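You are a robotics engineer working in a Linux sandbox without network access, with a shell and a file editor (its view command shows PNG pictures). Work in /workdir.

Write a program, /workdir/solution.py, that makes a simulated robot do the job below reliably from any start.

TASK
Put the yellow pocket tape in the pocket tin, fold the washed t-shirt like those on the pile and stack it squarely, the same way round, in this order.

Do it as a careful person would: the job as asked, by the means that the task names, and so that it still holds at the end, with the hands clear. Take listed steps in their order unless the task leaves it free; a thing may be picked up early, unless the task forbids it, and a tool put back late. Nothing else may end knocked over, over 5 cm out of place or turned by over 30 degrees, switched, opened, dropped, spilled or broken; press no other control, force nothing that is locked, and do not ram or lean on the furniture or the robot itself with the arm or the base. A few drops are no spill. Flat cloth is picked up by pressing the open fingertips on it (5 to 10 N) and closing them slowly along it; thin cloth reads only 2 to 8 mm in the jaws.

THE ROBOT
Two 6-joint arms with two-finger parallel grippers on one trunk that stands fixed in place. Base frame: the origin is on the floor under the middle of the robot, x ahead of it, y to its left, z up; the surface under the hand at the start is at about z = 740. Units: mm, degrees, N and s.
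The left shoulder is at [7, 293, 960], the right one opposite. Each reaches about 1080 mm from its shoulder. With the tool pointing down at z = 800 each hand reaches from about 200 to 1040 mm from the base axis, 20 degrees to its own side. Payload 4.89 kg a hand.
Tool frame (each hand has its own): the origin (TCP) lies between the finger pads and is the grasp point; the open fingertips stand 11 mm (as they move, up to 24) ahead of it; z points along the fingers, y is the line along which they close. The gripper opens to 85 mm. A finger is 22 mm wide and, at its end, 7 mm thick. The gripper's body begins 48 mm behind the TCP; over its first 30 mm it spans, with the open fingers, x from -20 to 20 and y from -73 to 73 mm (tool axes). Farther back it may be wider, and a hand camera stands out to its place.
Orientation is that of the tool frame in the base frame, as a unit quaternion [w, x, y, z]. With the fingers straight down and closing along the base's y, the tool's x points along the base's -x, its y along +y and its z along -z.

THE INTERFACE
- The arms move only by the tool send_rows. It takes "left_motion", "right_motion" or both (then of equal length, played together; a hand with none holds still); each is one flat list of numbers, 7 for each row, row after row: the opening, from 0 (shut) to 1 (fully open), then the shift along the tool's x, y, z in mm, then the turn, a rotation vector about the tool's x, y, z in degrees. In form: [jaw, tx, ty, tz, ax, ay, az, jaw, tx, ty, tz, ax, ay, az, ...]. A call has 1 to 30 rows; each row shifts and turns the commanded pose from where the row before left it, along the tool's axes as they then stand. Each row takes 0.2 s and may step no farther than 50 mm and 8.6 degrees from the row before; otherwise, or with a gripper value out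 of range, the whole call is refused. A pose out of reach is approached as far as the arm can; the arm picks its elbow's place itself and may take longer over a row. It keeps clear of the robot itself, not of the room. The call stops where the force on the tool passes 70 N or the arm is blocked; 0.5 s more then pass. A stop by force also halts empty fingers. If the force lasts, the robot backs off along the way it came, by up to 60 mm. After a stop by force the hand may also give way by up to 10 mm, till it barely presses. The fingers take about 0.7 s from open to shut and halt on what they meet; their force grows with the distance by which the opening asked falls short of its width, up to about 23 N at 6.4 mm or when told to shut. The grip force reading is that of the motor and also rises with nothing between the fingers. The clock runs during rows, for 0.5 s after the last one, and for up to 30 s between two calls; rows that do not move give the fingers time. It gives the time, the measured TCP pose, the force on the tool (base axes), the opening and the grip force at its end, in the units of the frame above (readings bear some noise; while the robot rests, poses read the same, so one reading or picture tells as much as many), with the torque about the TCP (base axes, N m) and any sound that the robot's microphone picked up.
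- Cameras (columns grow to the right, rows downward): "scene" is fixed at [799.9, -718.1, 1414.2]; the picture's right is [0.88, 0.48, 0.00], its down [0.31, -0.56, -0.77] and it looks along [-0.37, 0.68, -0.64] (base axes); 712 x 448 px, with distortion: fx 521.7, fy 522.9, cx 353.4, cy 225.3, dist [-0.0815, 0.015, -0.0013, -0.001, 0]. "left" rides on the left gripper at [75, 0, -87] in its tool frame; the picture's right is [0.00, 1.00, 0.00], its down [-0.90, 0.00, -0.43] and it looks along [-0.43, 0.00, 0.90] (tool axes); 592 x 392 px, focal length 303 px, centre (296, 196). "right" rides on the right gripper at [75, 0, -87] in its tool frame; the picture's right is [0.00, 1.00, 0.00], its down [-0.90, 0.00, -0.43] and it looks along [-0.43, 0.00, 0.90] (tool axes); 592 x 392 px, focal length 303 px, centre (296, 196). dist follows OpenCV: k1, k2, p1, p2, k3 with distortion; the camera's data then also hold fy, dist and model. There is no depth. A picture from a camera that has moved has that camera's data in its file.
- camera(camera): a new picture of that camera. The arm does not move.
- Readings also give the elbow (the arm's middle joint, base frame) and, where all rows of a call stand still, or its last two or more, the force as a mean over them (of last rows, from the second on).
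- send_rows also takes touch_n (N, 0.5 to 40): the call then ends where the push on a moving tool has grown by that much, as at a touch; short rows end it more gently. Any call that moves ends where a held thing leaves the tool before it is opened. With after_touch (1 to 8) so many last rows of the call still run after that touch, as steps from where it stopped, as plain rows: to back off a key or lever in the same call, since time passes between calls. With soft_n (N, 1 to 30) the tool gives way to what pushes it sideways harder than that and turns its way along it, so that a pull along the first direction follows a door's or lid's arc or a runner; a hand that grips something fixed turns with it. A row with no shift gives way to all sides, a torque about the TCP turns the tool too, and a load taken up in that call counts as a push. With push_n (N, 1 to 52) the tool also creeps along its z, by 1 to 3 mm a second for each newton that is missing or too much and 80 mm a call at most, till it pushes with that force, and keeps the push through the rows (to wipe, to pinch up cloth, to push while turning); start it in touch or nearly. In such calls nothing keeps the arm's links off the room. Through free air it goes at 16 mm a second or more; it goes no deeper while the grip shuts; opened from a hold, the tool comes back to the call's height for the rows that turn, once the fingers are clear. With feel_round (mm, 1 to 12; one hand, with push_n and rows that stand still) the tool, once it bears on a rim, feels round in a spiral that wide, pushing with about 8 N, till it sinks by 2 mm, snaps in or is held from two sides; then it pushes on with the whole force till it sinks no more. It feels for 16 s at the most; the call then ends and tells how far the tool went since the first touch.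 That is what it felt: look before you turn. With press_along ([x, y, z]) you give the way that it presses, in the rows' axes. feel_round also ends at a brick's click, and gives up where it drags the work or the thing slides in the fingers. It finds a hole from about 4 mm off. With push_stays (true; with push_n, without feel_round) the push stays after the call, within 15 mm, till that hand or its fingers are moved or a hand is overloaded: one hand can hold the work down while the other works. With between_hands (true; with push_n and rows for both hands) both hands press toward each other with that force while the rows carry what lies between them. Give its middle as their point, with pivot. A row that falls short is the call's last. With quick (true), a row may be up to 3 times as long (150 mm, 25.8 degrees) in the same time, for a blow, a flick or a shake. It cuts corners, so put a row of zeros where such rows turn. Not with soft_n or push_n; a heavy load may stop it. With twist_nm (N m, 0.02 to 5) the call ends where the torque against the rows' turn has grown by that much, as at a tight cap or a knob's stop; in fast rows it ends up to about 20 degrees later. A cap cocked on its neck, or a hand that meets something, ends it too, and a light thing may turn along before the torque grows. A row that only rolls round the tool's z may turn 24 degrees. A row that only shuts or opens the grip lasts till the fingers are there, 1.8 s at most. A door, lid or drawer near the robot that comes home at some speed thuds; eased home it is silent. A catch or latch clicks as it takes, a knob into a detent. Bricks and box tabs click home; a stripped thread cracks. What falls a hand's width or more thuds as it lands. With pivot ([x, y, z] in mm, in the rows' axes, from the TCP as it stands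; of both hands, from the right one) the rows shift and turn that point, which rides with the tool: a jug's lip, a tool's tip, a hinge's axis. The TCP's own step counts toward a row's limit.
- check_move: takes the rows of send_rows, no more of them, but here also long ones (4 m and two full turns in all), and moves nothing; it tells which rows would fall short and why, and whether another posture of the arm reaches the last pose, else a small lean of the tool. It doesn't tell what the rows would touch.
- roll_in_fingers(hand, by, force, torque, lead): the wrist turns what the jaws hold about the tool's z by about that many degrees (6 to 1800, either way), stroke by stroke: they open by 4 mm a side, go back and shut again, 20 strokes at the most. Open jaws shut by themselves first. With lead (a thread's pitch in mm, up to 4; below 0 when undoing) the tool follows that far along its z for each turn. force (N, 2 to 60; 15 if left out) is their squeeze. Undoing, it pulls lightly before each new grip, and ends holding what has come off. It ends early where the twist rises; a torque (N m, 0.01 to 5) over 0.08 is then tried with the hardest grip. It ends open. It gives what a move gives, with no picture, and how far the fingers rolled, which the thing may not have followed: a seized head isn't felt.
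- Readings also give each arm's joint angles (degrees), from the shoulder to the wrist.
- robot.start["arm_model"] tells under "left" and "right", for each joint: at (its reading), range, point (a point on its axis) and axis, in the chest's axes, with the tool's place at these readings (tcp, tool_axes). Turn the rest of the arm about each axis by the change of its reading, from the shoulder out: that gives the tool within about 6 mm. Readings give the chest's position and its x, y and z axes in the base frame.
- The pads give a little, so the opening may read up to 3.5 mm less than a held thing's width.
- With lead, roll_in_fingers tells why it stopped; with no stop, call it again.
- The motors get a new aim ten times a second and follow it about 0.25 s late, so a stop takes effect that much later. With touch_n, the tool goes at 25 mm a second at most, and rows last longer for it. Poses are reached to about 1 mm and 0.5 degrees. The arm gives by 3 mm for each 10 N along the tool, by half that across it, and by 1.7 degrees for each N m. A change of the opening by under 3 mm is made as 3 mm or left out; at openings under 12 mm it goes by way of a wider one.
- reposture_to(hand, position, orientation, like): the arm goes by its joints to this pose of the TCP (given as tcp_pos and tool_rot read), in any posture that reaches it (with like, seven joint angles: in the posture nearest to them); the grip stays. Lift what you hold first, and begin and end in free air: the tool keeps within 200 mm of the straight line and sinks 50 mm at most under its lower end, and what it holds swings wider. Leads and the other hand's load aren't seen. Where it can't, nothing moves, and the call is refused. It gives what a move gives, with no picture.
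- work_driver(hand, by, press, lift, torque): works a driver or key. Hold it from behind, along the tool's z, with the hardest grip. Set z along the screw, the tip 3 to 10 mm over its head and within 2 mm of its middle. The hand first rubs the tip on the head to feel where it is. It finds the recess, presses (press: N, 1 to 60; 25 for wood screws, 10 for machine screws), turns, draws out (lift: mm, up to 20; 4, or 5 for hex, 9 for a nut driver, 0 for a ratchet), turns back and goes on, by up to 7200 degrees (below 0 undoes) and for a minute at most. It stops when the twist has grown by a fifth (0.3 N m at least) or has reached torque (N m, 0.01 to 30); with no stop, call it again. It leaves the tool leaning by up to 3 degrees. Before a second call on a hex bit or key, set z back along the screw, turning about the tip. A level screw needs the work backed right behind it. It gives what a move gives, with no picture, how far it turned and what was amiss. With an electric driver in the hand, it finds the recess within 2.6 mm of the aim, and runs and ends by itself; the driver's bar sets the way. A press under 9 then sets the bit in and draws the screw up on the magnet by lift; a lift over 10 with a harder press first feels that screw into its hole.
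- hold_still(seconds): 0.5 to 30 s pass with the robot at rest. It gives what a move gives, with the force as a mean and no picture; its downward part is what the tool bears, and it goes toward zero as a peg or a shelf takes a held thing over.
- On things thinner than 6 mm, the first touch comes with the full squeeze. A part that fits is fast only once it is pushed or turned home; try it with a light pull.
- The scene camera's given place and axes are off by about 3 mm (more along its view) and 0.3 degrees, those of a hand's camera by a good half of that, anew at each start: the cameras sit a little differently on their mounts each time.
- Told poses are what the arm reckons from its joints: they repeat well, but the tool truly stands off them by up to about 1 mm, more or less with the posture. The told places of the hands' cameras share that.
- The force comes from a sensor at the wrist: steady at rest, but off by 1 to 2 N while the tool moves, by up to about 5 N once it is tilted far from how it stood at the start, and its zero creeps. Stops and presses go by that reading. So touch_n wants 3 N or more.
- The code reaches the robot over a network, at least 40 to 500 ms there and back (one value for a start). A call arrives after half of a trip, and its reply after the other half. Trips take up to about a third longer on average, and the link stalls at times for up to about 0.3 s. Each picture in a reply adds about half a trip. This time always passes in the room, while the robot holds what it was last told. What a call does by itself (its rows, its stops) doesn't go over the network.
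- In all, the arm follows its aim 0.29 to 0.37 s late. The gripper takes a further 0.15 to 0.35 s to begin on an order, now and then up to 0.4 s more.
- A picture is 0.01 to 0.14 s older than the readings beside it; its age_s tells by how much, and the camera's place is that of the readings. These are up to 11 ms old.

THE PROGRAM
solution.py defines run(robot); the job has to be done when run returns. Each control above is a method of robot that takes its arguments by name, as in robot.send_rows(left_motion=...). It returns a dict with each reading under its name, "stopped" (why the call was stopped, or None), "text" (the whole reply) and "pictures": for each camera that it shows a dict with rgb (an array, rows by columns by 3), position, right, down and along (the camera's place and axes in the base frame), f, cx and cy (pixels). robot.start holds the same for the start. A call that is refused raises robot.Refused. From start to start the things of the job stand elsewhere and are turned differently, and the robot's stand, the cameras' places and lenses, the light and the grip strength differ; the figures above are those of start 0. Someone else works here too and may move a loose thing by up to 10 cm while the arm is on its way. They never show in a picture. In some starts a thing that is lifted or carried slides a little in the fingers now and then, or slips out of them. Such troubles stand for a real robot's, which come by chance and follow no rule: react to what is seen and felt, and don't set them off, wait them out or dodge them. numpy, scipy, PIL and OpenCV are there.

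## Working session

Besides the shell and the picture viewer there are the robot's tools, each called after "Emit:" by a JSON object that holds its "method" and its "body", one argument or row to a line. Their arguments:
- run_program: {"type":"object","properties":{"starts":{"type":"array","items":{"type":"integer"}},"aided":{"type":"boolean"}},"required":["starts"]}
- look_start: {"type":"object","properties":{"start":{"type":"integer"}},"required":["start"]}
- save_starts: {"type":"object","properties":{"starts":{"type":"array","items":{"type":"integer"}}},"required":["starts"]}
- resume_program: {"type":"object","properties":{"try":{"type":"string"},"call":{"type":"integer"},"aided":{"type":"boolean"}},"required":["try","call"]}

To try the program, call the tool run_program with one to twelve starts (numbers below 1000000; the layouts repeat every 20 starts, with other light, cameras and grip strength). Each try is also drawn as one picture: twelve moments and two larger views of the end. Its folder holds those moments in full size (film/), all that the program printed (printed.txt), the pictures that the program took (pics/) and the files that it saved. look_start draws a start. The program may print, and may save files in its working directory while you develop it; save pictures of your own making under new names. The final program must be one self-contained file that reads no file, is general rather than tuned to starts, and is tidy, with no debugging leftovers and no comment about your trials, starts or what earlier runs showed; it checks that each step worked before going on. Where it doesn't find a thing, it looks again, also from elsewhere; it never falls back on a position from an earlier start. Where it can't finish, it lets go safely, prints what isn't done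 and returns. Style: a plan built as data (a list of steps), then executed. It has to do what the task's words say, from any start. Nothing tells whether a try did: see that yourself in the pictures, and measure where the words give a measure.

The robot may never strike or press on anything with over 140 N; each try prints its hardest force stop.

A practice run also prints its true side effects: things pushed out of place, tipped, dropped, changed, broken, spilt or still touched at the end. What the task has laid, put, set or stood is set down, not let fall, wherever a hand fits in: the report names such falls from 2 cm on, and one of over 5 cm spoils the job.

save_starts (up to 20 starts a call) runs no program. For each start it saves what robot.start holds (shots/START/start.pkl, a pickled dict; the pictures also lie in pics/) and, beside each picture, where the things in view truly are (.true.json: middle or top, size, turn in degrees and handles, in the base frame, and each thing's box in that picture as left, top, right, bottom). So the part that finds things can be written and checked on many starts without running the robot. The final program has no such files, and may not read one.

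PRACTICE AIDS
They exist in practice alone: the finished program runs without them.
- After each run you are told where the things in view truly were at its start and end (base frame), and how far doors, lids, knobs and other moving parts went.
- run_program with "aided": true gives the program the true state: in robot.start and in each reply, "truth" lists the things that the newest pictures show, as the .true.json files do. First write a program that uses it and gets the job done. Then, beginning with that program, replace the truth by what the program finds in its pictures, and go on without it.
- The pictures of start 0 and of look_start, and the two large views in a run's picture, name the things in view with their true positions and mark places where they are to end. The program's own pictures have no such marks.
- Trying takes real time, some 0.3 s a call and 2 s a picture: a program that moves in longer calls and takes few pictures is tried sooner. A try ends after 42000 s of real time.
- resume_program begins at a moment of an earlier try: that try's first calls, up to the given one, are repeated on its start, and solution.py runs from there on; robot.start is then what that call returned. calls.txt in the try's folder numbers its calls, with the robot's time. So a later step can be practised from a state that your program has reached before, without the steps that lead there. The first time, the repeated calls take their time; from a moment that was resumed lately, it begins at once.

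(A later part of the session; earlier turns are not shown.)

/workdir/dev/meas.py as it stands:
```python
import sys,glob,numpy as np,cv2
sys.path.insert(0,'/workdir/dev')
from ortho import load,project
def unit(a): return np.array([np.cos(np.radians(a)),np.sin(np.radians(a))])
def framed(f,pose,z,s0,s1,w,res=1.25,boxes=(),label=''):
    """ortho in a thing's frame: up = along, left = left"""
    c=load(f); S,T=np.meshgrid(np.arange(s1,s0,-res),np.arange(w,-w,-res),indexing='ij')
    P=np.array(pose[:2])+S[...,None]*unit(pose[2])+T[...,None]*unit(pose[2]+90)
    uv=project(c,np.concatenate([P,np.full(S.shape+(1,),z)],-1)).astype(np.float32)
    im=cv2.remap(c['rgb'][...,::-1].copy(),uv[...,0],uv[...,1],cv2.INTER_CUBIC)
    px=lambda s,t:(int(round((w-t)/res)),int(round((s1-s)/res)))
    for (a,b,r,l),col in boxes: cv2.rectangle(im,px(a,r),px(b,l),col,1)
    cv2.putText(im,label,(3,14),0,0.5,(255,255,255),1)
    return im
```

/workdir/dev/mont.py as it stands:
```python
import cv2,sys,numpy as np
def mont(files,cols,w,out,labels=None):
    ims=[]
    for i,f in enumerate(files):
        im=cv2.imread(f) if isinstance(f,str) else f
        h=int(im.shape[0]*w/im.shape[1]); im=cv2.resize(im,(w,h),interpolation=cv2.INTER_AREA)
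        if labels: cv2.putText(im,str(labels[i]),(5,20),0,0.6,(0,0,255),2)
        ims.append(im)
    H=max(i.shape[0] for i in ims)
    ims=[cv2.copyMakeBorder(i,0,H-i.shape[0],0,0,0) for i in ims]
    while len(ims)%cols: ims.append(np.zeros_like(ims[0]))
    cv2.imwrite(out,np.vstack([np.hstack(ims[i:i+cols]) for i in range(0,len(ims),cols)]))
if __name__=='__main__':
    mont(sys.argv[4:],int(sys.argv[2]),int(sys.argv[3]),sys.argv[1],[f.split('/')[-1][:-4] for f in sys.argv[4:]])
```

```bash
cd /workdir/dev; cat src/d_plan.py src/e_hands.py
```

```text
# ---------------------------------------------------------------- planning the folds

# A fold is a list of stations for the line between the two pinches, first in the frame
# of what is picked up and then in that of where it is laid: along, to the left, height,
# turn of the line (from the left hand to the right one) and the fingers' roll across it.
Fold = namedtuple('Fold', 'span lift lay moves')
SIDE_FOLDS = Fold(605, [(332, 133, 2, 0, 0), (340, -50, 513, -45, 0)],
                  [(332, 78, 513, -2.2, 0), (332, -189, 240, -2.2, 0), (332, -129, 233, -2.2, 0),
                   (332, 94, 16, 0, 0), (332, 119, 10, 0, 0)],
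                  [(1, 40, 0), (2, 35, 1.5), (4, 25, 0), (6, 25, 0)])
CROSS_FOLD = Fold(200, [(320, 0, 5, -90, 0), (320, 0, 400, -90, 0)],
                  [(185, 0, 395, -90, 20), (-155, 0, 40, -90, 20), (-178, 0, 25, -90, 20)],
                  [(1, 35, 0), (2, 35, 1.5), (4, 25, 0)])
FIRST_FOLD, SECOND_FOLD, MIDWAY = SIDE_FOLDS, CROSS_FOLD, STRIP
MIDWAY_AREA, MIDWAY_HEADINGS = rectangle(-5, 700, -135, 135), np.arange(-110, -14, 5)
PILE_HALF = np.array([186.0, 143.0])
PUSH_SHARE = 0.85


def stations(source, target, fold, floor):
    def rows(pose, table, base):
        table = np.array(table, float)
        out = np.broadcast_to(table, np.shape(pose)[:-1] + table.shape).copy()
        out[..., :2] = placed(pose, table)
        out[..., 2] += base
        out[..., 3] += np.asarray(pose)[..., 2:]
        return out
    return rows(source, fold.lift, TABLE), rows(target, fold.lay, floor)


def fingertips(rows, span):
    half = np.concatenate([unit(rows[..., 3]) * span / 2, 0 * rows[..., :1]], -1)
    return np.stack([rows[..., :3] - half, rows[..., :3] + half], -2)


def lean_limit(z):
    return np.clip(28 + (z - TABLE) / 11, 28, 60)


def rough_reach(rows, span):
    """Reach to spare over a set of stations, with both hands leaning out as far as they may."""
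    tips = fingertips(rows, span) - SHOULDERS
    distance = np.linalg.norm(tips[..., :2], axis=-1)
    z = rows[..., 2:3]
    in_line = np.abs((tips[..., :2] * unit(rows[..., 3:4])).sum(-1)) / distance
    rise = np.radians(np.where(z < TABLE + 8, 22 * in_line, lean_limit(z) - 4)) - np.arctan2(HAND + TIP, WRIST_BACK)
    hand = np.hypot(HAND + TIP, WRIST_BACK)
    out = np.sqrt((UPPER_ARM + FOREARM) ** 2 - (tips[..., 2] - hand * np.sin(rise)) ** 2) + hand * np.cos(rise)
    return (np.hypot(out, WRIST_ASIDE) - distance).min((-1, -2))


def plan_fold(source, target, fold, floor, far_edge):
    """Ways to make a fold, the best one first: both hands' poses, four to a leg."""
    rows = np.vstack(stations(source, target, fold, floor))
    dense = finer(rows, 4)
    tips = fingertips(dense, fold.span)
    along, across = unit(dense[:, 3:4]), unit(dense[:, 3:4] + 90)
    firm = np.where(rows[:, 2] < floor + 60, 0.3, 0.04)[:, None, None]

    def path(turns, flips):
        """Turns are pitch along the line, roll across it and skew, for each station and hand."""
        turns = turns.reshape(-1, 2, 3).copy()
        turns[0, :, 1] = 0                  # both fingertips must meet the cloth together
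        turns = finer(turns, 4)
        yaw = dense[:, 3:4] + flips + turns[..., 2]
        return np.concatenate([tips, yaw[..., None], turns[..., :1] * along + turns[..., 1:2] * across], -1)

    def cost(turns, flips):
        poses = path(turns, flips)
        poses = np.r_[above(poses[:1], 45), poses[::2]]
        turns = turns.reshape(-1, 2, 3)
        wanted = np.stack(np.broadcast_arrays(turns[0, :, 0], rows[:, 4:], 0), -1)
        steep = np.linalg.norm(poses[..., 4:], axis=-1) - lean_limit(poses[..., 2])
        return np.r_[np.maximum(0, 25 - margins(poses, far_edge)).ravel(), 2 * np.maximum(0, steep).ravel(),
                     (firm * (turns - wanted) * [1, 1, 3]).ravel(), 0.3 * turns[0, :, 0],
                     0.05 * np.diff(turns, axis=0).ravel()]

    choices = []
    for hand in BOTH:
        twists = {flip: np.abs(dense[:, 3] + flip - bearing(hand, tips[:, hand])).max() for flip in (0, 180, -180)}
        choices.append([flip for flip in twists if twists[flip] <= max(150, min(twists.values()) + 20)])
    fits = []
    for flips, pitch in itertools.product(itertools.product(*choices), (0, -22)):
        start = np.zeros((len(rows), 2, 3))
        start[:2, :, 0] = pitch, -pitch
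        fits.append((least_squares(cost, start.ravel(), args=(flips,), x_scale=10, ftol=0.01, max_nfev=30), flips))
    return [path(fit.x, flips) for fit, flips in sorted(fits, key=lambda item: item[0].cost)]


def push_poses(pile, goal, lean):
    """The right hand's poses for a push through the pile's middle: ready, in touch, at the end, away."""
    along, left = relative(pile, goal)
    inward = np.sign(left) * unit(pile[2] + 90)
    offset = np.clip(-PILE_HALF[1] * along / max(abs(left), 1), -70, 70) * PUSH_SHARE
    contact = shifted(pile, offset, 0)[:2] - (PILE_HALF[1] + 11) * inward
    spots = contact + np.outer([0, 0, 1, 1], goal[:2] - pile[:2]) - np.outer([24, 0, 0, 24], inward)
    return [np.r_[spot, TABLE - 6, pile[2] - 90, lean * inward] for spot in spots]


def swept_by(pile, goal):
    """The area that the pile and the pushing fingers pass over."""
    length, width = PILE_HALF
    corners = placed([pile, goal], rectangle(-length, length + 15, -width, width)).reshape(-1, 2)
    return corners[ConvexHull(corners).vertices[::-1]]


def plan_layout(shirt, tin, pile, floor, edges):
    """The side folds, where they lay the shirt, and where the pile has to stand for the cross fold."""
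    tin = placed(tin, TIN.outline)
    grid = np.stack(np.meshgrid(np.arange(edges.near + 130, edges.far - 130, 12), np.arange(-500, 500, 20),
                                MIDWAY_HEADINGS), -1).reshape(-1, 3)
    strips = np.c_[placed(grid, [-MIDWAY_AREA.mean(0)])[:, 0], grid[:, 2]]
    areas = placed(strips, MIDWAY_AREA)
    x, y = areas.T
    lay = stations(shirt, strips, FIRST_FOLD, TABLE)[1]
    rooms = np.min([separation(areas, tin), x.min(0) - edges.near + 15, edges.far + 15 - x.max(0),
                    edges.left + 15 - y.max(0), rough_reach(lay, FIRST_FOLD.span),
                    fingertips(lay, FIRST_FOLD.span)[..., 0].min((1, 2)) - SLAB[0] - 40,
                    rough_reach(stations(strips, pile, SECOND_FOLD, floor)[0], SECOND_FOLD.span)], 0)
    strips, areas, rooms = strips[rooms > 5], areas[rooms > 5], rooms[rooms > 5]
    spots, scores = [], []
    for left, skew in [(0, 0), *itertools.product(range(40, 860, 20), range(-16, 32, 4))]:
        spot = shifted(pile, -left * np.tan(np.radians(skew)), left)
        swept = swept_by(pile, spot)
        room = min(45, rough_reach(stations(shirt, spot, SECOND_FOLD, floor)[1], SECOND_FOLD.span))
        if left:
            room = min(room, swept[:, 0].min() - max(edges.near - 70, SLAB[0]), separation(swept, tin) - 40,
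                       15 + posture(RIGHT, np.array(push_poses(pile, spot, 0)))[1].min())
        if room > 5:
            clear = separation(areas, swept)
            spots.append(spot)
            scores.append(np.where(clear > 12, np.minimum(room, np.minimum(rooms, clear)), -np.inf)
                          + 0.02 * np.minimum(rooms, 100) - 0.015 * left - 0.02 * skew ** 2)
    spots, scores = np.array(spots), np.array(scores)
    best_room, best = 3, None
    for _ in range(10):
        if best_room > 18 or not np.isfinite(scores).any():
            break
        i, j = np.unravel_index(scores.argmax(), scores.shape)
        sides = plan_fold(shirt, strips[j], FIRST_FOLD, TABLE, edges.far)
        cross = plan_fold(strips[j], spots[i], SECOND_FOLD, floor, edges.far)
        at_strip = margins(np.r_[sides[0], cross[0][:6]], edges.far).min()
        at_spot = margins(cross[0][6:], edges.far).min()
        if min(at_strip, at_spot) > best_room:
            best_room, best = min(at_strip, at_spot), (sides, strips[j], spots[i])
        if at_strip < at_spot:
            scores[:, np.abs(areas - areas[j]).max((1, 2)) < 50] = -np.inf
        else:
            scores[np.abs(spots - spots[i]).max(1) < 35] = -np.inf
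    if best is None:
        raise Trouble('there is no room within reach of both hands to fold the shirt')
    return best


# ---------------------------------------------------------------- moving

def paced(keys, step, ramp):
    """Poses along the keys, a row apart, that start and end gently."""
    dense = finer(keys, 12)
    lengths = []
    for hand in BOTH:
        tcp, turn = tool_frame(dense[:, hand])
        lengths += [np.linalg.norm(np.diff(tcp, axis=0), axis=1) / step,
                    np.degrees((turn[:-1].inv() * turn[1:]).magnitude()) / 7.5]
    covered = np.r_[0, np.cumsum(np.max(lengths, 0) + 1e-6)]
    for count in itertools.count(1):
        speed = np.minimum(1, np.minimum(np.arange(1, count + 1), np.arange(count, 0, -1)) / ramp)
        if speed.sum() >= covered[-1]:
            at = np.interp(speed.cumsum() / speed.sum() * covered[-1], covered, np.arange(len(dense)))
            return between(dense, at)


def raised(poses):
    """Both hands' poses at cruising height or above, drawn in where that is out of reach."""
    poses = poses.copy()
    for hand, pose in enumerate(poses):
        if pose[2] < CRUISE:
            pose[2] = CRUISE
            pose[:2] -= max(0, 8 - posture(hand, pose[None])[1][0]) * unit(bearing(hand, pose))
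    return poses


def arguments(motions):
    return {NAMES[hand] + '_motion': np.round(rows, 3).ravel().tolist() for hand, rows in motions.items()}


class Hands:
    """Moves the arms through hand poses, and reads and looks with them."""

    def __init__(self, robot):
        self.robot = robot
        self.far_edge = 1000.0
        self.poses = np.zeros((2, 6))
        self.note(robot.start)
        self.jaws = [min(1.0, self.width(hand) / STROKE) for hand in BOTH]

    def note(self, readings):
        self.readings = readings
        self.poses = np.array([hand_pose(*self.frame(hand), self.poses[hand, 3]) for hand in BOTH])

    def frame(self, hand):
        rotation = Rotation.from_quat(np.roll(self.readings[NAMES[hand] + '_tool_rot'], -1))
        return np.array(self.readings[NAMES[hand] + '_tcp_pos'], float), rotation

    def width(self, hand):
        return self.readings[NAMES[hand] + '_grip_width']

    def rows(self, path, hands):
        """The rows that take these hands from where they are along a path."""
        motions = {}
        for hand in hands:
            tcp, turn = tool_frame(np.vstack([self.poses[hand], path[:, hand]]))
            back = turn[:-1].inv()
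            motions[hand] = np.c_[np.full(len(path), self.jaws[hand]), back.apply(np.diff(tcp, axis=0)),
                                  (back * turn[1:]).as_rotvec(degrees=True)]
        return motions

    def send(self, motions, **options):
        self.note(self.robot.send_rows(**arguments(motions), **options))
        return self.readings['stopped']

    def can_follow(self, path):
        return 'fall short' not in self.robot.check_move(**arguments(self.rows(path, BOTH)))['text']

    def grip(self, hands, openings, **options):
        """Take the jaws through these openings where they stand."""
        stopped = self.send({hand: [(opening, 0, 0, 0, 0, 0, 0) for opening in openings] for hand in hands},
                            **options)
        for hand in hands:
            self.jaws[hand] = openings[-1]
        if stopped:
            raise Trouble(stopped)

    def follow(self, keys, step=45, ramp=2, hands=BOTH, **options):
        """Move through poses of both hands; tells whether a touch that was asked for ended it."""
        path = paced(np.array([self.poses, *keys]), step, ramp)
        for part in np.array_split(path, -(-len(path) // 30)):
            halfway = part[len(part) // 2, :, 3]
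            stopped = self.send(self.rows(part, hands), **options)
            self.poses[:, 3] = halfway + wrap(self.poses[:, 3] - halfway)
            if stopped and 'touch_n' in options and 'as was asked' in stopped:
                return True
            if stopped:
                raise Trouble(stopped)
            if np.abs(self.poses - part[-1]).max() > 15:
                raise Trouble('an arm fell short of its aim')
        return False

    def move(self, hand, *poses, **options):
        """Move one hand straight through poses."""
        keys = np.tile(self.poses, (len(poses), 1, 1))
        keys[:, hand] = poses
        return self.follow(keys, hands=[hand], **options)

    def route(self, end, room):
        """Keys to poses of both hands, over the things and round each other."""
        stops = np.array([self.poses, raised(self.poses), PARKED, raised(end), end])
        onward = [(0, 1), (1, 2, 3), (2, 3), (3, 4), (4,)]

        @functools.cache
        def way_on(at):
            """The cost and the keys of the best way on, with each hand at one of its stops."""
            ways = []
            for after in itertools.product(onward[at[LEFT]], onward[at[RIGHT]]):
                if after != at:
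                    leg = np.array([stops[at, BOTH], stops[after, BOTH]])
                    tight = np.maximum(0, room - margins(finer(leg, 12), self.far_edge)[1:])
                    length = np.linalg.norm(leg[1] - leg[0], axis=1).max() + 5
                    cost, keys = way_on(after)
                    ways.append((cost + length * (1 + (tight ** 2).mean()), [leg[1], *keys]))
            return min(ways, key=lambda way: way[0], default=(0, []))
        return way_on((0, 0))[1]

    def travel(self, goals):
        """Bring hands to poses; a hand that would be in the way is parked."""
        end = np.array([goals.get(hand, self.poses[hand]) for hand in BOTH])
        if margins(end[None], self.far_edge)[0, 0] < 35:
            end = np.array([goals.get(hand, PARKED[hand]) for hand in BOTH])
        try:
            self.follow(self.route(end, 25))
        except Trouble:
            self.follow(self.route(PARKED, 50))
            self.follow(self.route(end, 50))

    def picture(self, hand):
        return View(self.robot.camera(camera=NAMES[hand])['pictures'][NAMES[hand]])

    def look(self, targets, height, yaw=0):
        """Views of one point for each hand that is given one."""
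        self.travel({hand: view_pose(hand, np.asarray(target, float), height, yaw)
                     for hand, target in targets.items()})
        return [self.picture(hand) for hand in targets]

    def withdraw(self):
        """Draw low hands back along their fingers, then up a little."""
        back = self.poses.copy()
        low = back[:, 2:3] < CRUISE
        back[:, :3] -= low * tool_frame(back)[1].apply(35 * UP)
        self.follow([back, above(back, 25 * low)], step=30)
```

```bash
cd /workdir/dev; cat src/f_job.py; cat optC.py x5.py log.py
```

```text
# ---------------------------------------------------------------- the job

SURVEY = [{LEFT: (400, 170), RIGHT: (420, -720)}, {LEFT: (760, -20), RIGHT: (760, -520)},
          {LEFT: (640, 380), RIGHT: (600, -950)}, {LEFT: (420, -100), RIGHT: (380, -900)}]
TAPE_WIDTH = 52
PINCH_OPENING = 0.5
PINCH_FORCE = 7
PUSH_LEAN = 10


class Job:
    """What is known of the things, and the steps that change them."""

    def __init__(self, robot):
        self.hands = Hands(robot)
        self.floor = TABLE + 3 * LAYER
        self.home = None
        self.look_of_pile = PILE

    def survey(self):
        """Find everything, from more places as long as something is missing."""
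        views = []
        for number, targets in enumerate(SURVEY):
            views += self.hands.look(targets, 520)
            if number == 0:
                continue
            found = [locate(views, thing) for thing in (TAPE, TIN, SHIRT, PILE)]
            self.edges = table_edges(views)
            if self.edges and all(pose is not None for pose in found):
                self.tape, self.tin, self.shirt, self.pile = found
                self.hands.far_edge = self.edges.far
                return
        raise Trouble('the tape, the tin, the shirt and the pile are not all to be seen')

    def find(self, thing, near, hand, height):
        """Look at a thing afresh where it was, and from elsewhere if it doesn't show there."""
        middle = placed(near, [thing.outline.mean(0)])[0]
        views = []
        for aside, higher, yaw in [(0, 0, 90), (0, 150, 60), (-150, 150, 0), (150, 150, 120)]:
            views += self.hands.look({hand: middle + (0, aside)}, min(560, height + higher), near[2] + yaw)
            pose = locate(views, thing, middle)
            if pose is not None:
                return pose
        raise Trouble(f'the {thing.name} is not to be seen')

    # ------------------------------------------------------------ the tape

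    def tape_in_tin(self):
        self.tin = self.find(TIN, self.tin, LEFT, 380)
        self.tape = self.find(TAPE, self.tape, LEFT, 280)
        return (np.abs(relative(self.tin, self.tape)) < TIN.outline.max(0) - 20).all()

    def put_tape(self):
        hands = self.hands
        for _ in range(5):
            if self.tape_in_tin():
                return
            try:
                self.carry_tape()
            except Trouble as trouble:
                print('The tape needs another try:', trouble)
            hands.grip([LEFT], [0.78])
            hands.withdraw()
        if not self.tape_in_tin():
            raise Trouble('the tape is not in the tin')

    def carry_tape(self):
        hands = self.hands
        tin = placed(self.tin, TIN.outline)
        yaws = wrap(self.tape[2], 90) + np.array([0, -90, 90])
        yaw = max(yaws, key=lambda yaw: min(15, separation(
            placed((*self.tape[:2], yaw), rectangle(-12, 12, -55, 55)), tin)))
        grasp = np.r_[self.tape[:2], TABLE + 3, yaw, 0, 0]
        target = np.r_[self.tin[:2], TABLE + 3, yaw + wrap(self.tin[2] + 90 - yaw, 180), 0, 0]
        hands.jaws[LEFT] = 0.95
        hands.travel({LEFT: above(grasp, 40)})
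        if hands.move(LEFT, grasp, step=5, ramp=1, touch_n=5):
            raise Trouble('a finger met something on the way down')
        hands.grip([LEFT], [0.5])
        if abs(hands.width(LEFT) - TAPE_WIDTH) > 6:
            raise Trouble('the jaws did not close on it')
        hands.move(LEFT, above(grasp, 45), above(target, 45), step=30)
        hands.move(LEFT, above(target, -6), step=4, ramp=1, touch_n=4)
        if hands.poses[LEFT, 2] > target[2] + 17:
            hands.move(LEFT, above(target, 45), above(grasp, 45), step=30)
            hands.move(LEFT, above(grasp, -6), step=4, ramp=1, touch_n=4)
            raise Trouble('it met the rim of the tin')
        self.tape = self.tin

    # ------------------------------------------------------------ the shirt

    def pinch(self, paths):
        """Press the open fingertips on the cloth and shut them along it, for a path that can be followed."""
        hands = self.hands
        for path in paths:
            start = path[0].copy()
            start[:, 2] += 3 + 11 * np.sin(np.radians(np.linalg.norm(start[:, 4:], axis=1)))
            hands.jaws = [PINCH_OPENING] * 2
            hands.travel(dict(enumerate(above(start, 25))))
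            if hands.can_follow(path):
                break
        else:
            raise Trouble('the hands cannot both follow the fold')
        for attempt in range(3):
            opening = min(1, PINCH_OPENING + 0.125 * attempt)
            hands.jaws = [opening] * 2
            hands.follow([above(start, 25), start], step=10, ramp=1)
            hands.grip(BOTH, [opening] * 3 + [*np.arange(opening, 0.05, -0.125), 0, 0], push_n=PINCH_FORCE + attempt)
            if min(map(hands.width, BOTH)) > 1.5:
                return path
            self.release()
        raise Trouble('the cloth could not be pinched')

    def release(self):
        self.hands.grip(BOTH, [0.4])
        self.hands.withdraw()

    def fold(self, paths, fold):
        path = self.pinch(paths)
        first = 0
        for last, step, rest in fold.moves:
            self.hands.follow(path[4 * first + 1:4 * last + 1], step=step, ramp=5)
            if min(map(self.hands.width, BOTH)) < 1:
                raise Trouble('the cloth slipped out of a hand')
            if rest:
                self.hands.note(self.hands.robot.hold_still(seconds=rest))
            first = last
        self.release()

    def fold_sides(self):
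        paths, self.strip, self.spot = plan_layout(self.shirt, self.tin, self.pile, self.floor, self.edges)
        self.fold(paths, FIRST_FOLD)

    def check_strip(self):
        self.strip = self.find(MIDWAY, self.strip, RIGHT, 520)

    def fold_onto_pile(self):
        self.fold(plan_fold(self.strip, self.pile, SECOND_FOLD, self.floor, self.edges.far), SECOND_FOLD)
        self.look_of_pile = STACK

    # ------------------------------------------------------------ the pile

    def see_pile(self):
        self.pile = self.find(self.look_of_pile, self.pile, RIGHT, 540)

    def slide_pile(self, goal, lean):
        """Push the pile sideways to a place, with two fingertips low on its side."""
        hands = self.hands
        ready, start, end, away = push_poses(self.pile, goal, lean)
        hands.jaws[RIGHT] = 1.0
        hands.travel({LEFT: PARKED[LEFT], RIGHT: above(ready, 95)})
        hands.move(RIGHT, above(ready, 20), step=20)
        if hands.move(RIGHT, ready, step=5, ramp=1, touch_n=4):
            raise Trouble('a finger met something beside the pile')
        hands.move(RIGHT, start, step=8, ramp=1)
        hands.move(RIGHT, end, step=22, ramp=4)
        hands.move(RIGHT, away, above(away, 100), step=30)
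        self.pile = np.r_[goal[:2], self.pile[2]]
        self.see_pile()

    def fetch_pile(self):
        self.see_pile()
        self.home = self.pile
        if np.linalg.norm(relative(self.pile, self.spot)) > 20:
            self.slide_pile(self.spot, 0)

    def return_pile(self):
        if np.linalg.norm(relative(self.pile, self.home)) > 20:
            self.slide_pile(self.home, PUSH_LEAN)
        if np.linalg.norm(relative(self.pile, self.home)) > 35:
            raise Trouble('the pile is not back in its place')

    def finish(self):
        self.hands.travel(dict(enumerate(PARKED)))


PLAN = [('find the things', Job.survey),
        ('put the tape in the tin', Job.put_tape),
        ('fold the sides of the shirt under', Job.fold_sides),
        ('check the side folds', Job.check_strip),
        ('slide the pile within reach of both hands', Job.fetch_pile),
        ('fold the shirt across onto the pile', Job.fold_onto_pile),
        ('slide the pile back to its place', Job.return_pile),
        ('take the hands clear', Job.finish)]


def run(robot):
    job = Job(robot)
    for number, (_, step) in enumerate(PLAN):
        try:
            step(job)
        except (Trouble, robot.Refused) as trouble:
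            print('Stopped:', trouble)
            print('Not done:', '; '.join(name for name, _ in PLAN[number:]))
            return
    print('Done.')
def option_c(sf=330, t=133, r=133, side=1, turn=0):
    dL, dR = 150 - t + 9, 148 - r
    first = Fold(430, [(sf, 0, 2, -90, 0), (sf, 0, 405, -90, 0)], [(695, 0, 380, -90, 10), (sf + 25, 0, 35, -90, 10), (sf + 5, 0, 12, -90, 10)], [(1, 35, 0), (2, 35, 1.5), (4, 25, 0)])
    mid = sf + 169; m = mid - 700 + 181
    second = Fold(268, [(mid, side * t, 4, turn, 0), (mid, side * (t - 100), 530 - dL, turn, 0)],
        [(m, side * n, z, turn, 0) for n, z in ((48 + 2 * dR, 530 - dL), (-204 + dR, 272 - dL - dR), (-144 + dR, 265 - dL - dR), (111 - dL, 24), (136 - dL, 18))], [(1, 40, 0), (2, 35, 1.5), (4, 25, 0), (6, 25, 0)])
    area = mirrored([(sf - 3, 249), (395, 296), (530, 381), (660, 249), (700, 78)])
    thing = Thing('half-folded shirt', 'cloth', mirrored([(sf + 2, 249), (412, 249), (395, 296), (530, 381), (650, 249), (670, 143), (700, 78), (681, 0)]), 6, range(-180, 180, 3), 28)
    return first, second, thing, area, np.arange(-120, 121, 8)
def option_c(sf=330, t=133, r=133, side=1, turn=0):
    dL, dR = 150 - t + 9, 148 - r
    first = Fold(430, [(sf, 0, 2, -90, 0), (sf, 0, 405, -90, 0)], [(695, 0, 380, -90, 10), (sf + 25, 0, 35, -90, 10), (sf + 5, 0, 12, -90, 10)], [(1, 35, 0), (2, 35, 1.5), (4, 25, 0)])
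    mid = sf + 169; m = mid - 700 + 181
    second = Fold(268, [(mid, side * t, 4, turn, 0), (mid, side * (t - 100), 530 - dL, turn, 0)],
        [(m, side * n, z, turn, 0) for n, z in ((48 + 2 * dR, 530 - dL), (-204 + dR, 272 - dL - dR), (-144 + dR, 265 - dL - dR), (111 - dL, 24), (136 - dL, 18))], [(1, 40, 0), (2, 35, 1.5), (4, 25, 0), (6, 25, 0)])
    area = mirrored([(sf - 3, 249), (395, 296), (530, 381), (660, 249), (700, 78)])
    thing = Thing('half-folded shirt', 'cloth', mirrored([(sf + 2, 249), (412, 249), (395, 296), (530, 381), (650, 249), (670, 143), (700, 78), (681, 0)]), 6, range(-180, 180, 3), 28)
    return first, second, thing, area, np.arange(-120, 121, 8)
DEV_PICS = 1
def wide(job):
    global PINCH_OPENING, PINCH_FORCE
    PINCH_OPENING, PINCH_FORCE = .7, 8
if START in (2, 14, 16):
    FIRST_FOLD, SECOND_FOLD, MIDWAY, MIDWAY_AREA, MIDWAY_HEADINGS = option_c(t=137, r=137)
    def check(job):
        middle = placed(job.strip, [(515, 0)])[0]
        views = job.hands.look({RIGHT: middle}, 560, job.strip[2]) + job.hands.look({RIGHT: middle}, 560, job.strip[2] + 90)
        pose = refine(views, MIDWAY, job.strip); print('   HALF planned', job.strip, 'seen', pose); cloth()
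        if pose is not None: job.strip = pose
    PLAN[3] = ('check', check)
else:
    span = {1: 135, 6: 150, 4: 135}[START]
    SECOND_FOLD = CROSS_FOLD._replace(span=span, lay=[(185, 0, 386, -90, 10), (-143, 0, 40, -90, 10), (-166, 0, 25, -90, 10)])
PLAN.insert(4, ('wide', wide))
PLAN.insert(-2, ('park', Job.finish))
PLAN.insert(-2, ('views', sideviews))

# ======================= DEV LOGGING
import os, sys, time, pickle
_LOG = open('log.txt', 'a'); _print = print
def print(*a, **k):
    _print(*a, file=_LOG, flush=True)
    if a and str(a[0]).startswith(('Stopped', 'Done', 'The ')): _print(*a)
np.set_printoptions(linewidth=220, suppress=True, precision=1)
START = int(os.getcwd().split('start')[-1]); T0 = time.time(); TRUTH = {}
def _who():
    names = []; f = sys._getframe(2)
    while f and f.f_code.co_name != 'run':
        names.append(f.f_code.co_name); f = f.f_back
    return '<'.join(n for n in names if n not in ('follow', '_send', '<listcomp>'))[:45]
_send0 = Hands.send
def _send(self, motions, **o):
    st = _send0(self, motions, **o); r = self.readings
    print('%5.1f (%4d) %-40s' % (r['time'], time.time() - T0, _who()), *['| %s F%s w%.1f' % (np.round(self.poses[h]).astype(int), np.round(r[NAMES[h] + '_force']).astype(int), self.width(h)) for h in motions], (st or '')[:110], flush=True)
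    for line in r['text'].split('\n'):
        if 'reach' in line or 'short' in line or 'sound' in line or 'thud' in line: print('   !!', line[:250])
    return st
Hands.send = _send
def snap(robot, cam):
    rep = robot.camera(camera=cam); TRUTH['now'] = rep.get('truth', [])
    return rep['pictures'][cam]
Hands.picture = lambda self, hand: View(snap(self.robot, NAMES[hand]))
def truth(name):
    return [t for t in TRUTH.get('now', []) if name in t['name'] and 'centre' in t]
def cloth(tag=''):
    t = truth('washed')
    if t:
        t = t[0]; P = np.array(t['own_corners'] + [t['neck']]); TRUTH['cloth'] = P
        print('   cloth', tag, 'top', t['top_z'], 'hem gap %.0f' % np.linalg.norm(P[0] - P[1]), P.astype(int).tolist(), 'open', t['lies_open'])
_locate0 = locate
def locate(views, thing, near=None):
    p = _locate0(views, thing, near)
    key = {'tape': 'pocket tape', 'tin': 'pocket tin', 'pile': 'folded', 'stack': 'folded'}.get(thing.name)
    print('   found', thing.name, p, [(t['centre'], t['yaw'] + 90 * (key == 'folded'), t['tilt']) for t in truth(key)] if key else '')
    if not key: cloth()
    return p

_follow0 = Hands.follow
def _follow(self, keys, **o):
    r = _follow0(self, keys, **o)
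    if sys._getframe(1).f_code.co_name == 'fold' and DEV_PICS:
        snap(self.robot, 'scene'); cloth()
        if DEV_PICS > 1: snap(self.robot, 'left'); snap(self.robot, 'right')
    return r
Hands.follow = _follow
DEV_PICS = 1
_plan_layout0 = plan_layout
def plan_layout(*a):
    r = _plan_layout0(*a); print('   PLAN strip', r[1], 'spot', r[2], 'args', a); return r
_can0 = Hands.can_follow
def _can(self, path):
    t = self.robot.check_move(**arguments(self.rows(path, BOTH)))['text']
    print('   CHECK', margins(path, self.far_edge).min(0), t[:400].replace('\n', ' '))
    return 'fall short' not in t
Hands.can_follow = _can
def sideviews(job, top=True):
    """a look from above and oblique looks at the stack from the left, the right and the ends"""
    h = job.hands; c = job.pile
    if top: h.look({RIGHT: c[:2]}, 540, c[2] + 90)
    print('   STACKPOSE', c.tolist())
    for ang, dist in ((90, 330), (-90, 330)):
        n = unit(c[2] + ang); best = None
        for hand in (RIGHT, LEFT):
            for lean in (20, 30, 10):
                yaw = bearing(hand, c[:2] + dist * n) + wrap(c[2] + ang - bearing(hand, c[:2] + dist * n))
                pose = np.r_[c[:2] + dist * n, 990, yaw, -n * (lean + 60)]
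                pose = np.r_[c[:2] + dist * n, 1000, yaw + (180 if yaw < 0 else -180), -n * lean]
                pose[:3] -= tool_frame(pose)[1].apply(CAMERA)
                P = PARKED.copy(); P[hand] = pose
                if best is None and margins(P[None], h.far_edge).min() > 10: best = hand, pose
        if best:
            try: h.travel({best[0]: best[1]}); h.picture(best[0])
            except Trouble as e: print('   view failed', e)
    cloth('final'); print('   INPILE', [np.r_[relative(c, p), p[2]].round().astype(int).tolist() for p in TRUTH['cloth']]); print('   piles', [(t['centre'], t['yaw'] + 90) for t in truth('folded')])
```

```bash
cd /workdir/dev; python pk.py 018_start1 018_start4 018_start6 | tail; for r in 2 14 16 1 4 6; do echo == $r; grep -E "grip<pinch|INPILE|HALF|piles" ../runs/018_start$r/log.txt | cut -c1-260; done; cat pk.py show.py
```

```text
== 2
 87.5 ( 699) grip<pinch<fold<fold_sides               | [619 -27 743  90   0   4] F[ 1 -1  8] w3.6 | [ 617 -457  742   90    0   -1] F[2 0 5] w4.0 
   HALF planned [637.8 462.1 -88. ] seen [635.3 475.9 -87.8]
168.0 (1941) grip<pinch<fold<fold_onto_pile           | [787 116 745 -88   0  -1] F[ 1 -1  8] w7.9 | [ 797 -151  744  -88    0    0] F[0 1 7] w7.9 
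   INPILE [[97, 41, 801], [112, -54, 800], [20, 26, 800], [39, -57, 812], [160, -2, 800]]
   piles [([501.0, -400.0, 789.0], 2.0), ([510.0, -402.0, 769.0], 3.0), ([516.0, -404.0, 749.0], 1.0)]
== 14
 83.1 ( 668) grip<pinch<fold<fold_sides               | [670 -25 743 -90   0  -1] F[0 0 6] w4.5 | [ 669 -454  743  -90    0   -1] F[2 0 7] w4.5 
   HALF planned [ 371.8 -344.    16. ] seen [ 363.4 -367.9   18.3]
158.6 (1673) grip<pinch<fold<fold_onto_pile           | [ 669 -124  745   19    4    1] F[ 1 -1  9] w6.8 | [924 -39 746  18   9   3] F[ 1 -1  8] w8.0 
   INPILE [[132, 45, 800], [125, -47, 800], [28, 36, 800], [51, -56, 808], [164, -1, 800]]
   piles [([451.0, -346.0, 789.0], 6.0), ([459.0, -342.0, 769.0], 7.0), ([465.0, -346.0, 749.0], 5.0)]
== 16
 85.2 ( 674) grip<pinch<fold<fold_sides               | [668  28 743  90   0   1] F[ 2 -1  8] w4.2 | [ 669 -402  742   90    0    0] F[0 0 7] w4.2 
   HALF planned [520.6 476.8 -72. ] seen [517.1 490.8 -72. ]
159.0 (1825) grip<pinch<fold<fold_onto_pile           | [761 185 745 -72   1   0] F[ 0 -1  8] w8.4 | [843 -69 744 -72   0   0] F[1 1 8] w7.2 
   INPILE [[128, 40, 800], [110, -50, 800], [29, 31, 800], [36, -61, 811], [165, 3, 800]]
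   piles [([486.0, -409.0, 789.0], -6.0), ([496.0, -420.0, 769.0], -5.0), ([501.0, -421.0, 749.0], -6.0)]
== 1
 65.9 ( 709) grip<pinch<fold<fold_sides               | [266 -56 742   0   0   0] F[-1  0  6] w4.7 | [870 -55 742   0  -1   0] F[-2 -1  7] w3.9 
148.9 (2207) grip<pinch<fold<fold_onto_pile           | [890 168 744   0  -6   0] F[-2 -2  8] w6.6 | [762 169 749   0  30   0] F[ 1 -2 10] w7.4 
   INPILE [[107, 42, 806], [104, -87, 804], [87, -2, 803], [72, -50, 813], [165, -27, 800]]
   piles [([512.0, -355.0, 789.0], -15.0), ([519.0, -362.0, 769.0], -14.0), ([523.0, -363.0, 749.0], -15.0)]
== 4
 82.2 ( 790) grip<pinch<fold<fold_sides               | [ 363 -158  747    1  -30    0] F[1 0 7] w3.1 | [ 974 -157  748    0   30    0] F[-3  0  8] w3.7 
156.9 (1982) grip<pinch<fold<fold_onto_pile           | [ 693  -76  748 -116  -11  -25] F[ 1 -1  9] w7.8 | [ 638 -193  745   63    0   -2] F[ 0 -2  8] w8.1 
   INPILE [[92, 57, 804], [64, -36, 804], [67, -9, 800], [90, -31, 811], [178, 11, 800]]
   piles [([465.0, -472.0, 789.0], 1.0), ([474.0, -474.0, 769.0], 2.0), ([479.0, -476.0, 749.0], 0.0)]
== 6
 73.4 ( 764) grip<pinch<fold<fold_sides               | [ 320 -109  746    0   23    0] F[0 0 8] w3.7 | [ 922 -109  743    0    4    0] F[-2 -1  6] w3.7 
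152.1 (1979) grip<pinch<fold<fold_onto_pile           | [901 129 745  -4  -1   0] F[ 1 -1  8] w8.1 | [757 141 749  -4  27  -1] F[ 2 -1 10] w8.4 
   INPILE [[87, 50, 804], [86, -120, 803], [71, -58, 804], [65, -34, 818], [149, -10, 801]]
   piles [([509.0, -413.0, 789.0], -4.0), ([519.0, -421.0, 769.0], -3.0), ([525.0, -423.0, 749.0], -5.0)]
"""packet views of runs: ortho from above in the pile frame + raw side views"""
import sys,glob,re,json,os,numpy as np,cv2
sys.path.insert(0,'/workdir/dev')
from meas import framed
rows=[]
for run in sys.argv[1:]:
    d=f'/workdir/runs/{run}'; log=open(d+'/log.txt').read()
    m=re.search(r'STACKPOSE (\[.*\])',log)
    if not m: continue
    pose=eval(m.group(1)); fs=sorted(glob.glob(d+'/pics/*t.png')); top=None
    for i,f in enumerate(fs):
        c=json.load(open(f[:-4]+'.json'))
        if c['position'][2]>1250 and np.hypot(c['position'][0]-pose[0],c['position'][1]-pose[1])<4: top=i
    ims=[framed(fs[top],pose,812,-230,230,200,1.25,[((-186,186,-143,143),(0,255,0))],run)]
    for f in fs[top+1:top+3]:
        im=cv2.imread(f)[60:392,60:532]; ims.append(cv2.resize(im,(523,368)))
    while len(ims)<3: ims.append(np.zeros((368,523,3),np.uint8))
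    rows.append(np.hstack(ims))
cv2.imwrite('/workdir/dev/a.png',np.vstack(rows))
import sys,glob,re,numpy as np,cv2
sys.path.insert(0,'/workdir/dev')
from mont import mont
run=sys.argv[1]; cols=int(sys.argv[2]); w=int(sys.argv[3])
fs=[glob.glob(f'/workdir/runs/{run}/pics/{n}*.png')[0] for n in sys.argv[4:]]
mont(fs,cols,w,'/workdir/dev/a.png',[f.split('/')[-1][:-4] for f in fs])
```

View /workdir/dev/a.png

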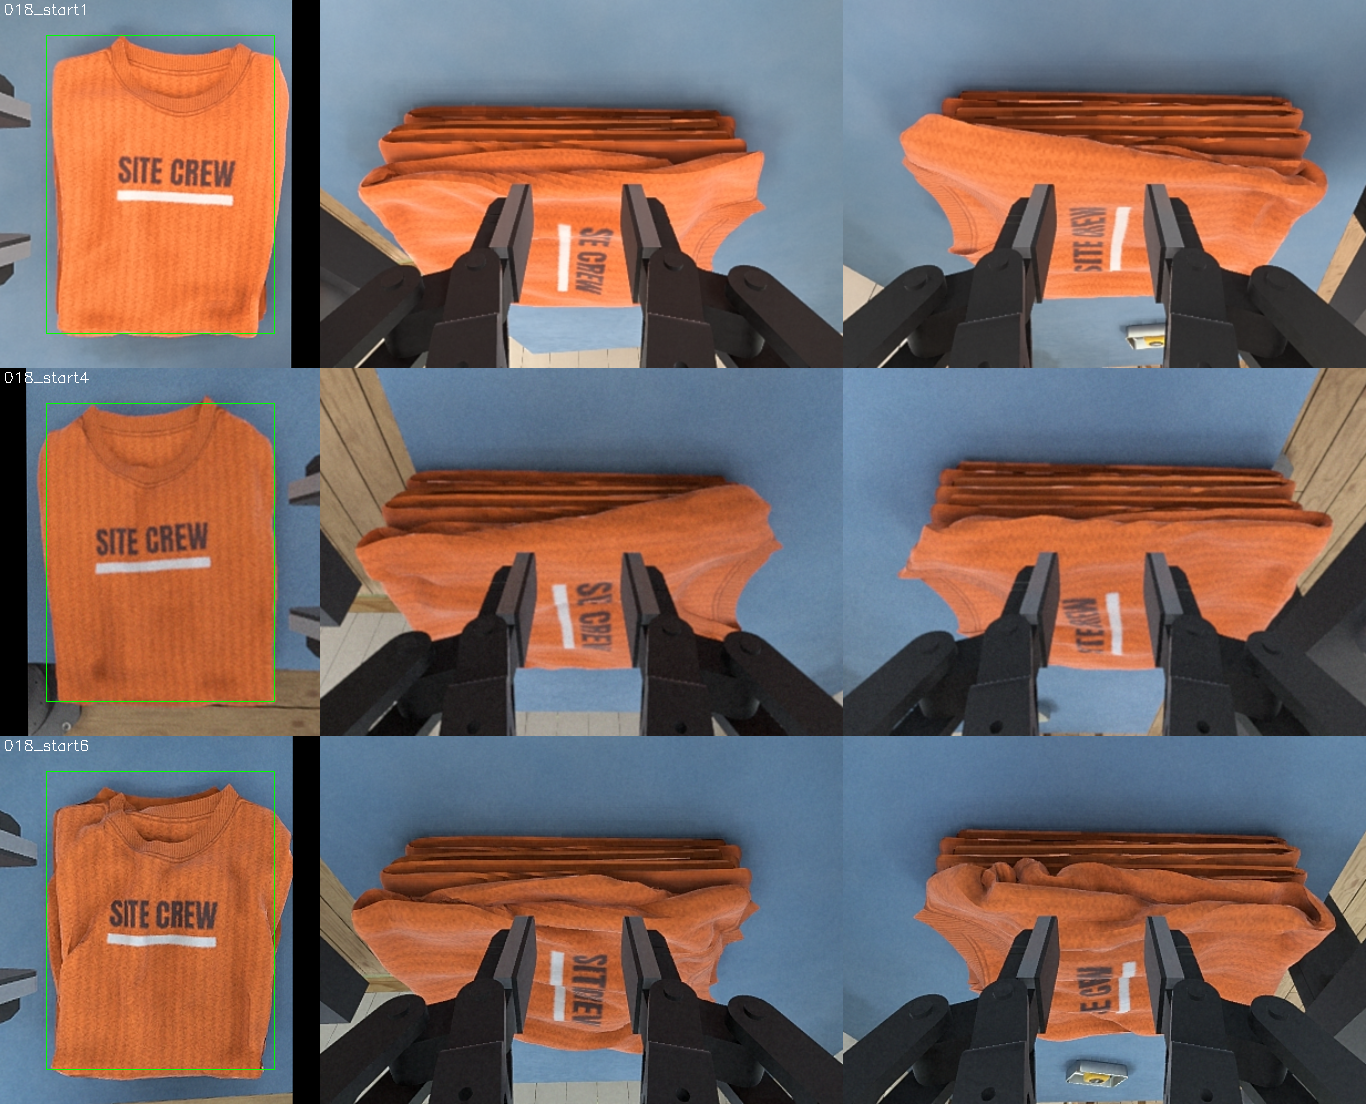

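```bash
cd /workdir/dev; ls ../runs/018_start2/pics | grep png | tr '\n' ' '; echo; sed -n '/HALF/,/STACKPOSE/p' ../runs/018_start2/log.txt | cut -c1-200 | grep -vE "travel|move<" | head -50; cat mont.py meas.py
```

```text
000_left.png 000_right.png 000_scene.png 002_left.png 003_right.png 006_left.png 007_right.png 010_left.png 012_left.png 025_left.png 027_left.png 035_scene.png 037_scene.png 041_scene.png 046_right.png 048_right.png 051_right.png 062_right.png 070_scene.png 072_scene.png 075_scene.png 077_scene.png 083_right.png 085_right.png 088_right.png 097_right.png 
   HALF planned [637.8 462.1 -88. ] seen [635.3 475.9 -87.8]
   cloth  top 771.0 hem gap 481 [[898, -92, 748], [424, -175, 742], [402, -71, 741], [909, -51, 741], [665, -208, 742]] open 0.52
   found pile [ 559.6 -803.2    1.4] [([561.0, -800.0, 789.0], 1.0, 0), ([570.0, -803.0, 769.0], 2.0, 0), ([577.0, -800.0, 749.0], 0.0, 0)]
   found pile [ 502.4 -402.     2. ] [([501.0, -400.0, 789.0], 2.0, 0), ([510.0, -402.0, 769.0], 3.0, 0), ([516.0, -404.0, 749.0], 1.0, 0)]
   CHECK [ 24.4  24.9 287.7 252.8 250.1 153.6  25.  215.  242.4 226.2 375.9] every row is in reach
159.0 (1550) _follow<pinch<fold<fold_onto_pile        | [787 116 748 -88   0  -1] F[0 0 1] w59.7 | [ 797 -151  748  -88    0   -1] F[0 0 0] w59.1 
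168.0 (1941) grip<pinch<fold<fold_onto_pile           | [787 116 745 -88   0  -1] F[ 1 -1  8] w7.9 | [ 797 -151  744  -88    0    0] F[0 1 7] w7.9 
172.3 (2116) _follow<fold<fold_onto_pile              | [ 687  110 1243  -87   -1   -9] F[ 0  0 -1] w7.9 | [ 698 -154 1244  -88    2   -3] F[ 1  0 -1] w7.6 
   cloth  top 1269.0 hem gap 276 [[721, -133, 1157], [704, -159, 883], [677, -66, 772], [731, -79, 1060], [698, -203, 1129]] open 0.07
177.5 (2353) _follow<fold<fold_onto_pile              | [ 345 -336 1308    2   10  -26] F[-1  2  0] w7.6 | [ 613 -328 1309    2    9   -1] F[ 0  0 -1] w7.3 
   cloth  top 1330.0 hem gap 273 [[593, -307, 1218], [615, -318, 946], [520, -344, 838], [535, -301, 1119], [660, -325, 1194]] open 0.06
185.1 (2624) _follow<fold<fold_onto_pile              | [ 352 -540 1031    2    7  -35] F[-1  1  0] w7.6 | [ 622 -532 1033    2    5   -4] F[ 0  0 -1] w7.3 
   cloth  top 1055.0 hem gap 157 [[601, -519, 942], [617, -455, 800], [520, -376, 801], [546, -514, 842], [666, -534, 917]] open 0.15
189.8 (2818) _follow<fold<fold_onto_pile              | [ 345 -293  820    2    1    0] F[ 0 -2  1] w7.3 | [ 611 -283  818    2    0    0] F[ 0 -1  0] w7.3 
   cloth  top 844.0 hem gap 97 [[598, -357, 801], [615, -452, 800], [521, -375, 800], [543, -458, 812], [661, -395, 800]] open 0.28
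191.7 (2896) grip<release<fold<fold_onto_pile         | [ 345 -292  819    2    1    0] F[ 0 -2  1] w34.3 | [ 611 -284  818    2    0    0] F[0 0 0] w34.3 
193.3 (2962) _follow<withdraw<release<fold<fold_onto_pile | [ 344 -292  879    2    1    0] F[ 0 -1  0] w34.3 | [ 611 -283  879    2    0    0] F[0 0 0] w34.3 
   STACKPOSE [502.353339281604, -401.9631801898052, 1.9742404170326566]
import cv2,sys,numpy as np
def mont(files,cols,w,out,labels=None):
    ims=[]
    for i,f in enumerate(files):
        im=cv2.imread(f) if isinstance(f,str) else f
        h=int(im.shape[0]*w/im.shape[1]); im=cv2.resize(im,(w,h),interpolation=cv2.INTER_AREA)
        if labels: cv2.putText(im,str(labels[i]),(5,20),0,0.6,(0,0,255),2)
        ims.append(im)
    H=max(i.shape[0] for i in ims)
    ims=[cv2.copyMakeBorder(i,0,H-i.shape[0],0,0,0) for i in ims]
    while len(ims)%cols: ims.append(np.zeros_like(ims[0]))
    cv2.imwrite(out,np.vstack([np.hstack(ims[i:i+cols]) for i in range(0,len(ims),cols)]))
if __name__=='__main__':
    mont(sys.argv[4:],int(sys.argv[2]),int(sys.argv[3]),sys.argv[1],[f.split('/')[-1][:-4] for f in sys.argv[4:]])
import sys,glob,numpy as np,cv2
sys.path.insert(0,'/workdir/dev')
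from ortho import load,project
def unit(a): return np.array([np.cos(np.radians(a)),np.sin(np.radians(a))])
def framed(f,pose,z,s0,s1,w,res=1.25,boxes=(),label=''):
    """ortho in a thing's frame: up = along, left = left"""
    c=load(f); S,T=np.meshgrid(np.arange(s1,s0,-res),np.arange(w,-w,-res),indexing='ij')
    P=np.array(pose[:2])+S[...,None]*unit(pose[2])+T[...,None]*unit(pose[2]+90)
    uv=project(c,np.concatenate([P,np.full(S.shape+(1,),z)],-1)).astype(np.float32)
    im=cv2.remap(c['rgb'][...,::-1].copy(),uv[...,0],uv[...,1],cv2.INTER_CUBIC)
    px=lambda s,t:(int(round((w-t)/res)),int(round((s1-s)/res)))
    for (a,b,r,l),col in boxes: cv2.rectangle(im,px(a,r),px(b,l),col,1)
    cv2.putText(im,label,(3,14),0,0.5,(255,255,255),1)
    return im
```

```bash
cd /workdir/dev; python show.py 018_start2 3 520 046 048 070 072 075 077
```

```text
(no output)
```

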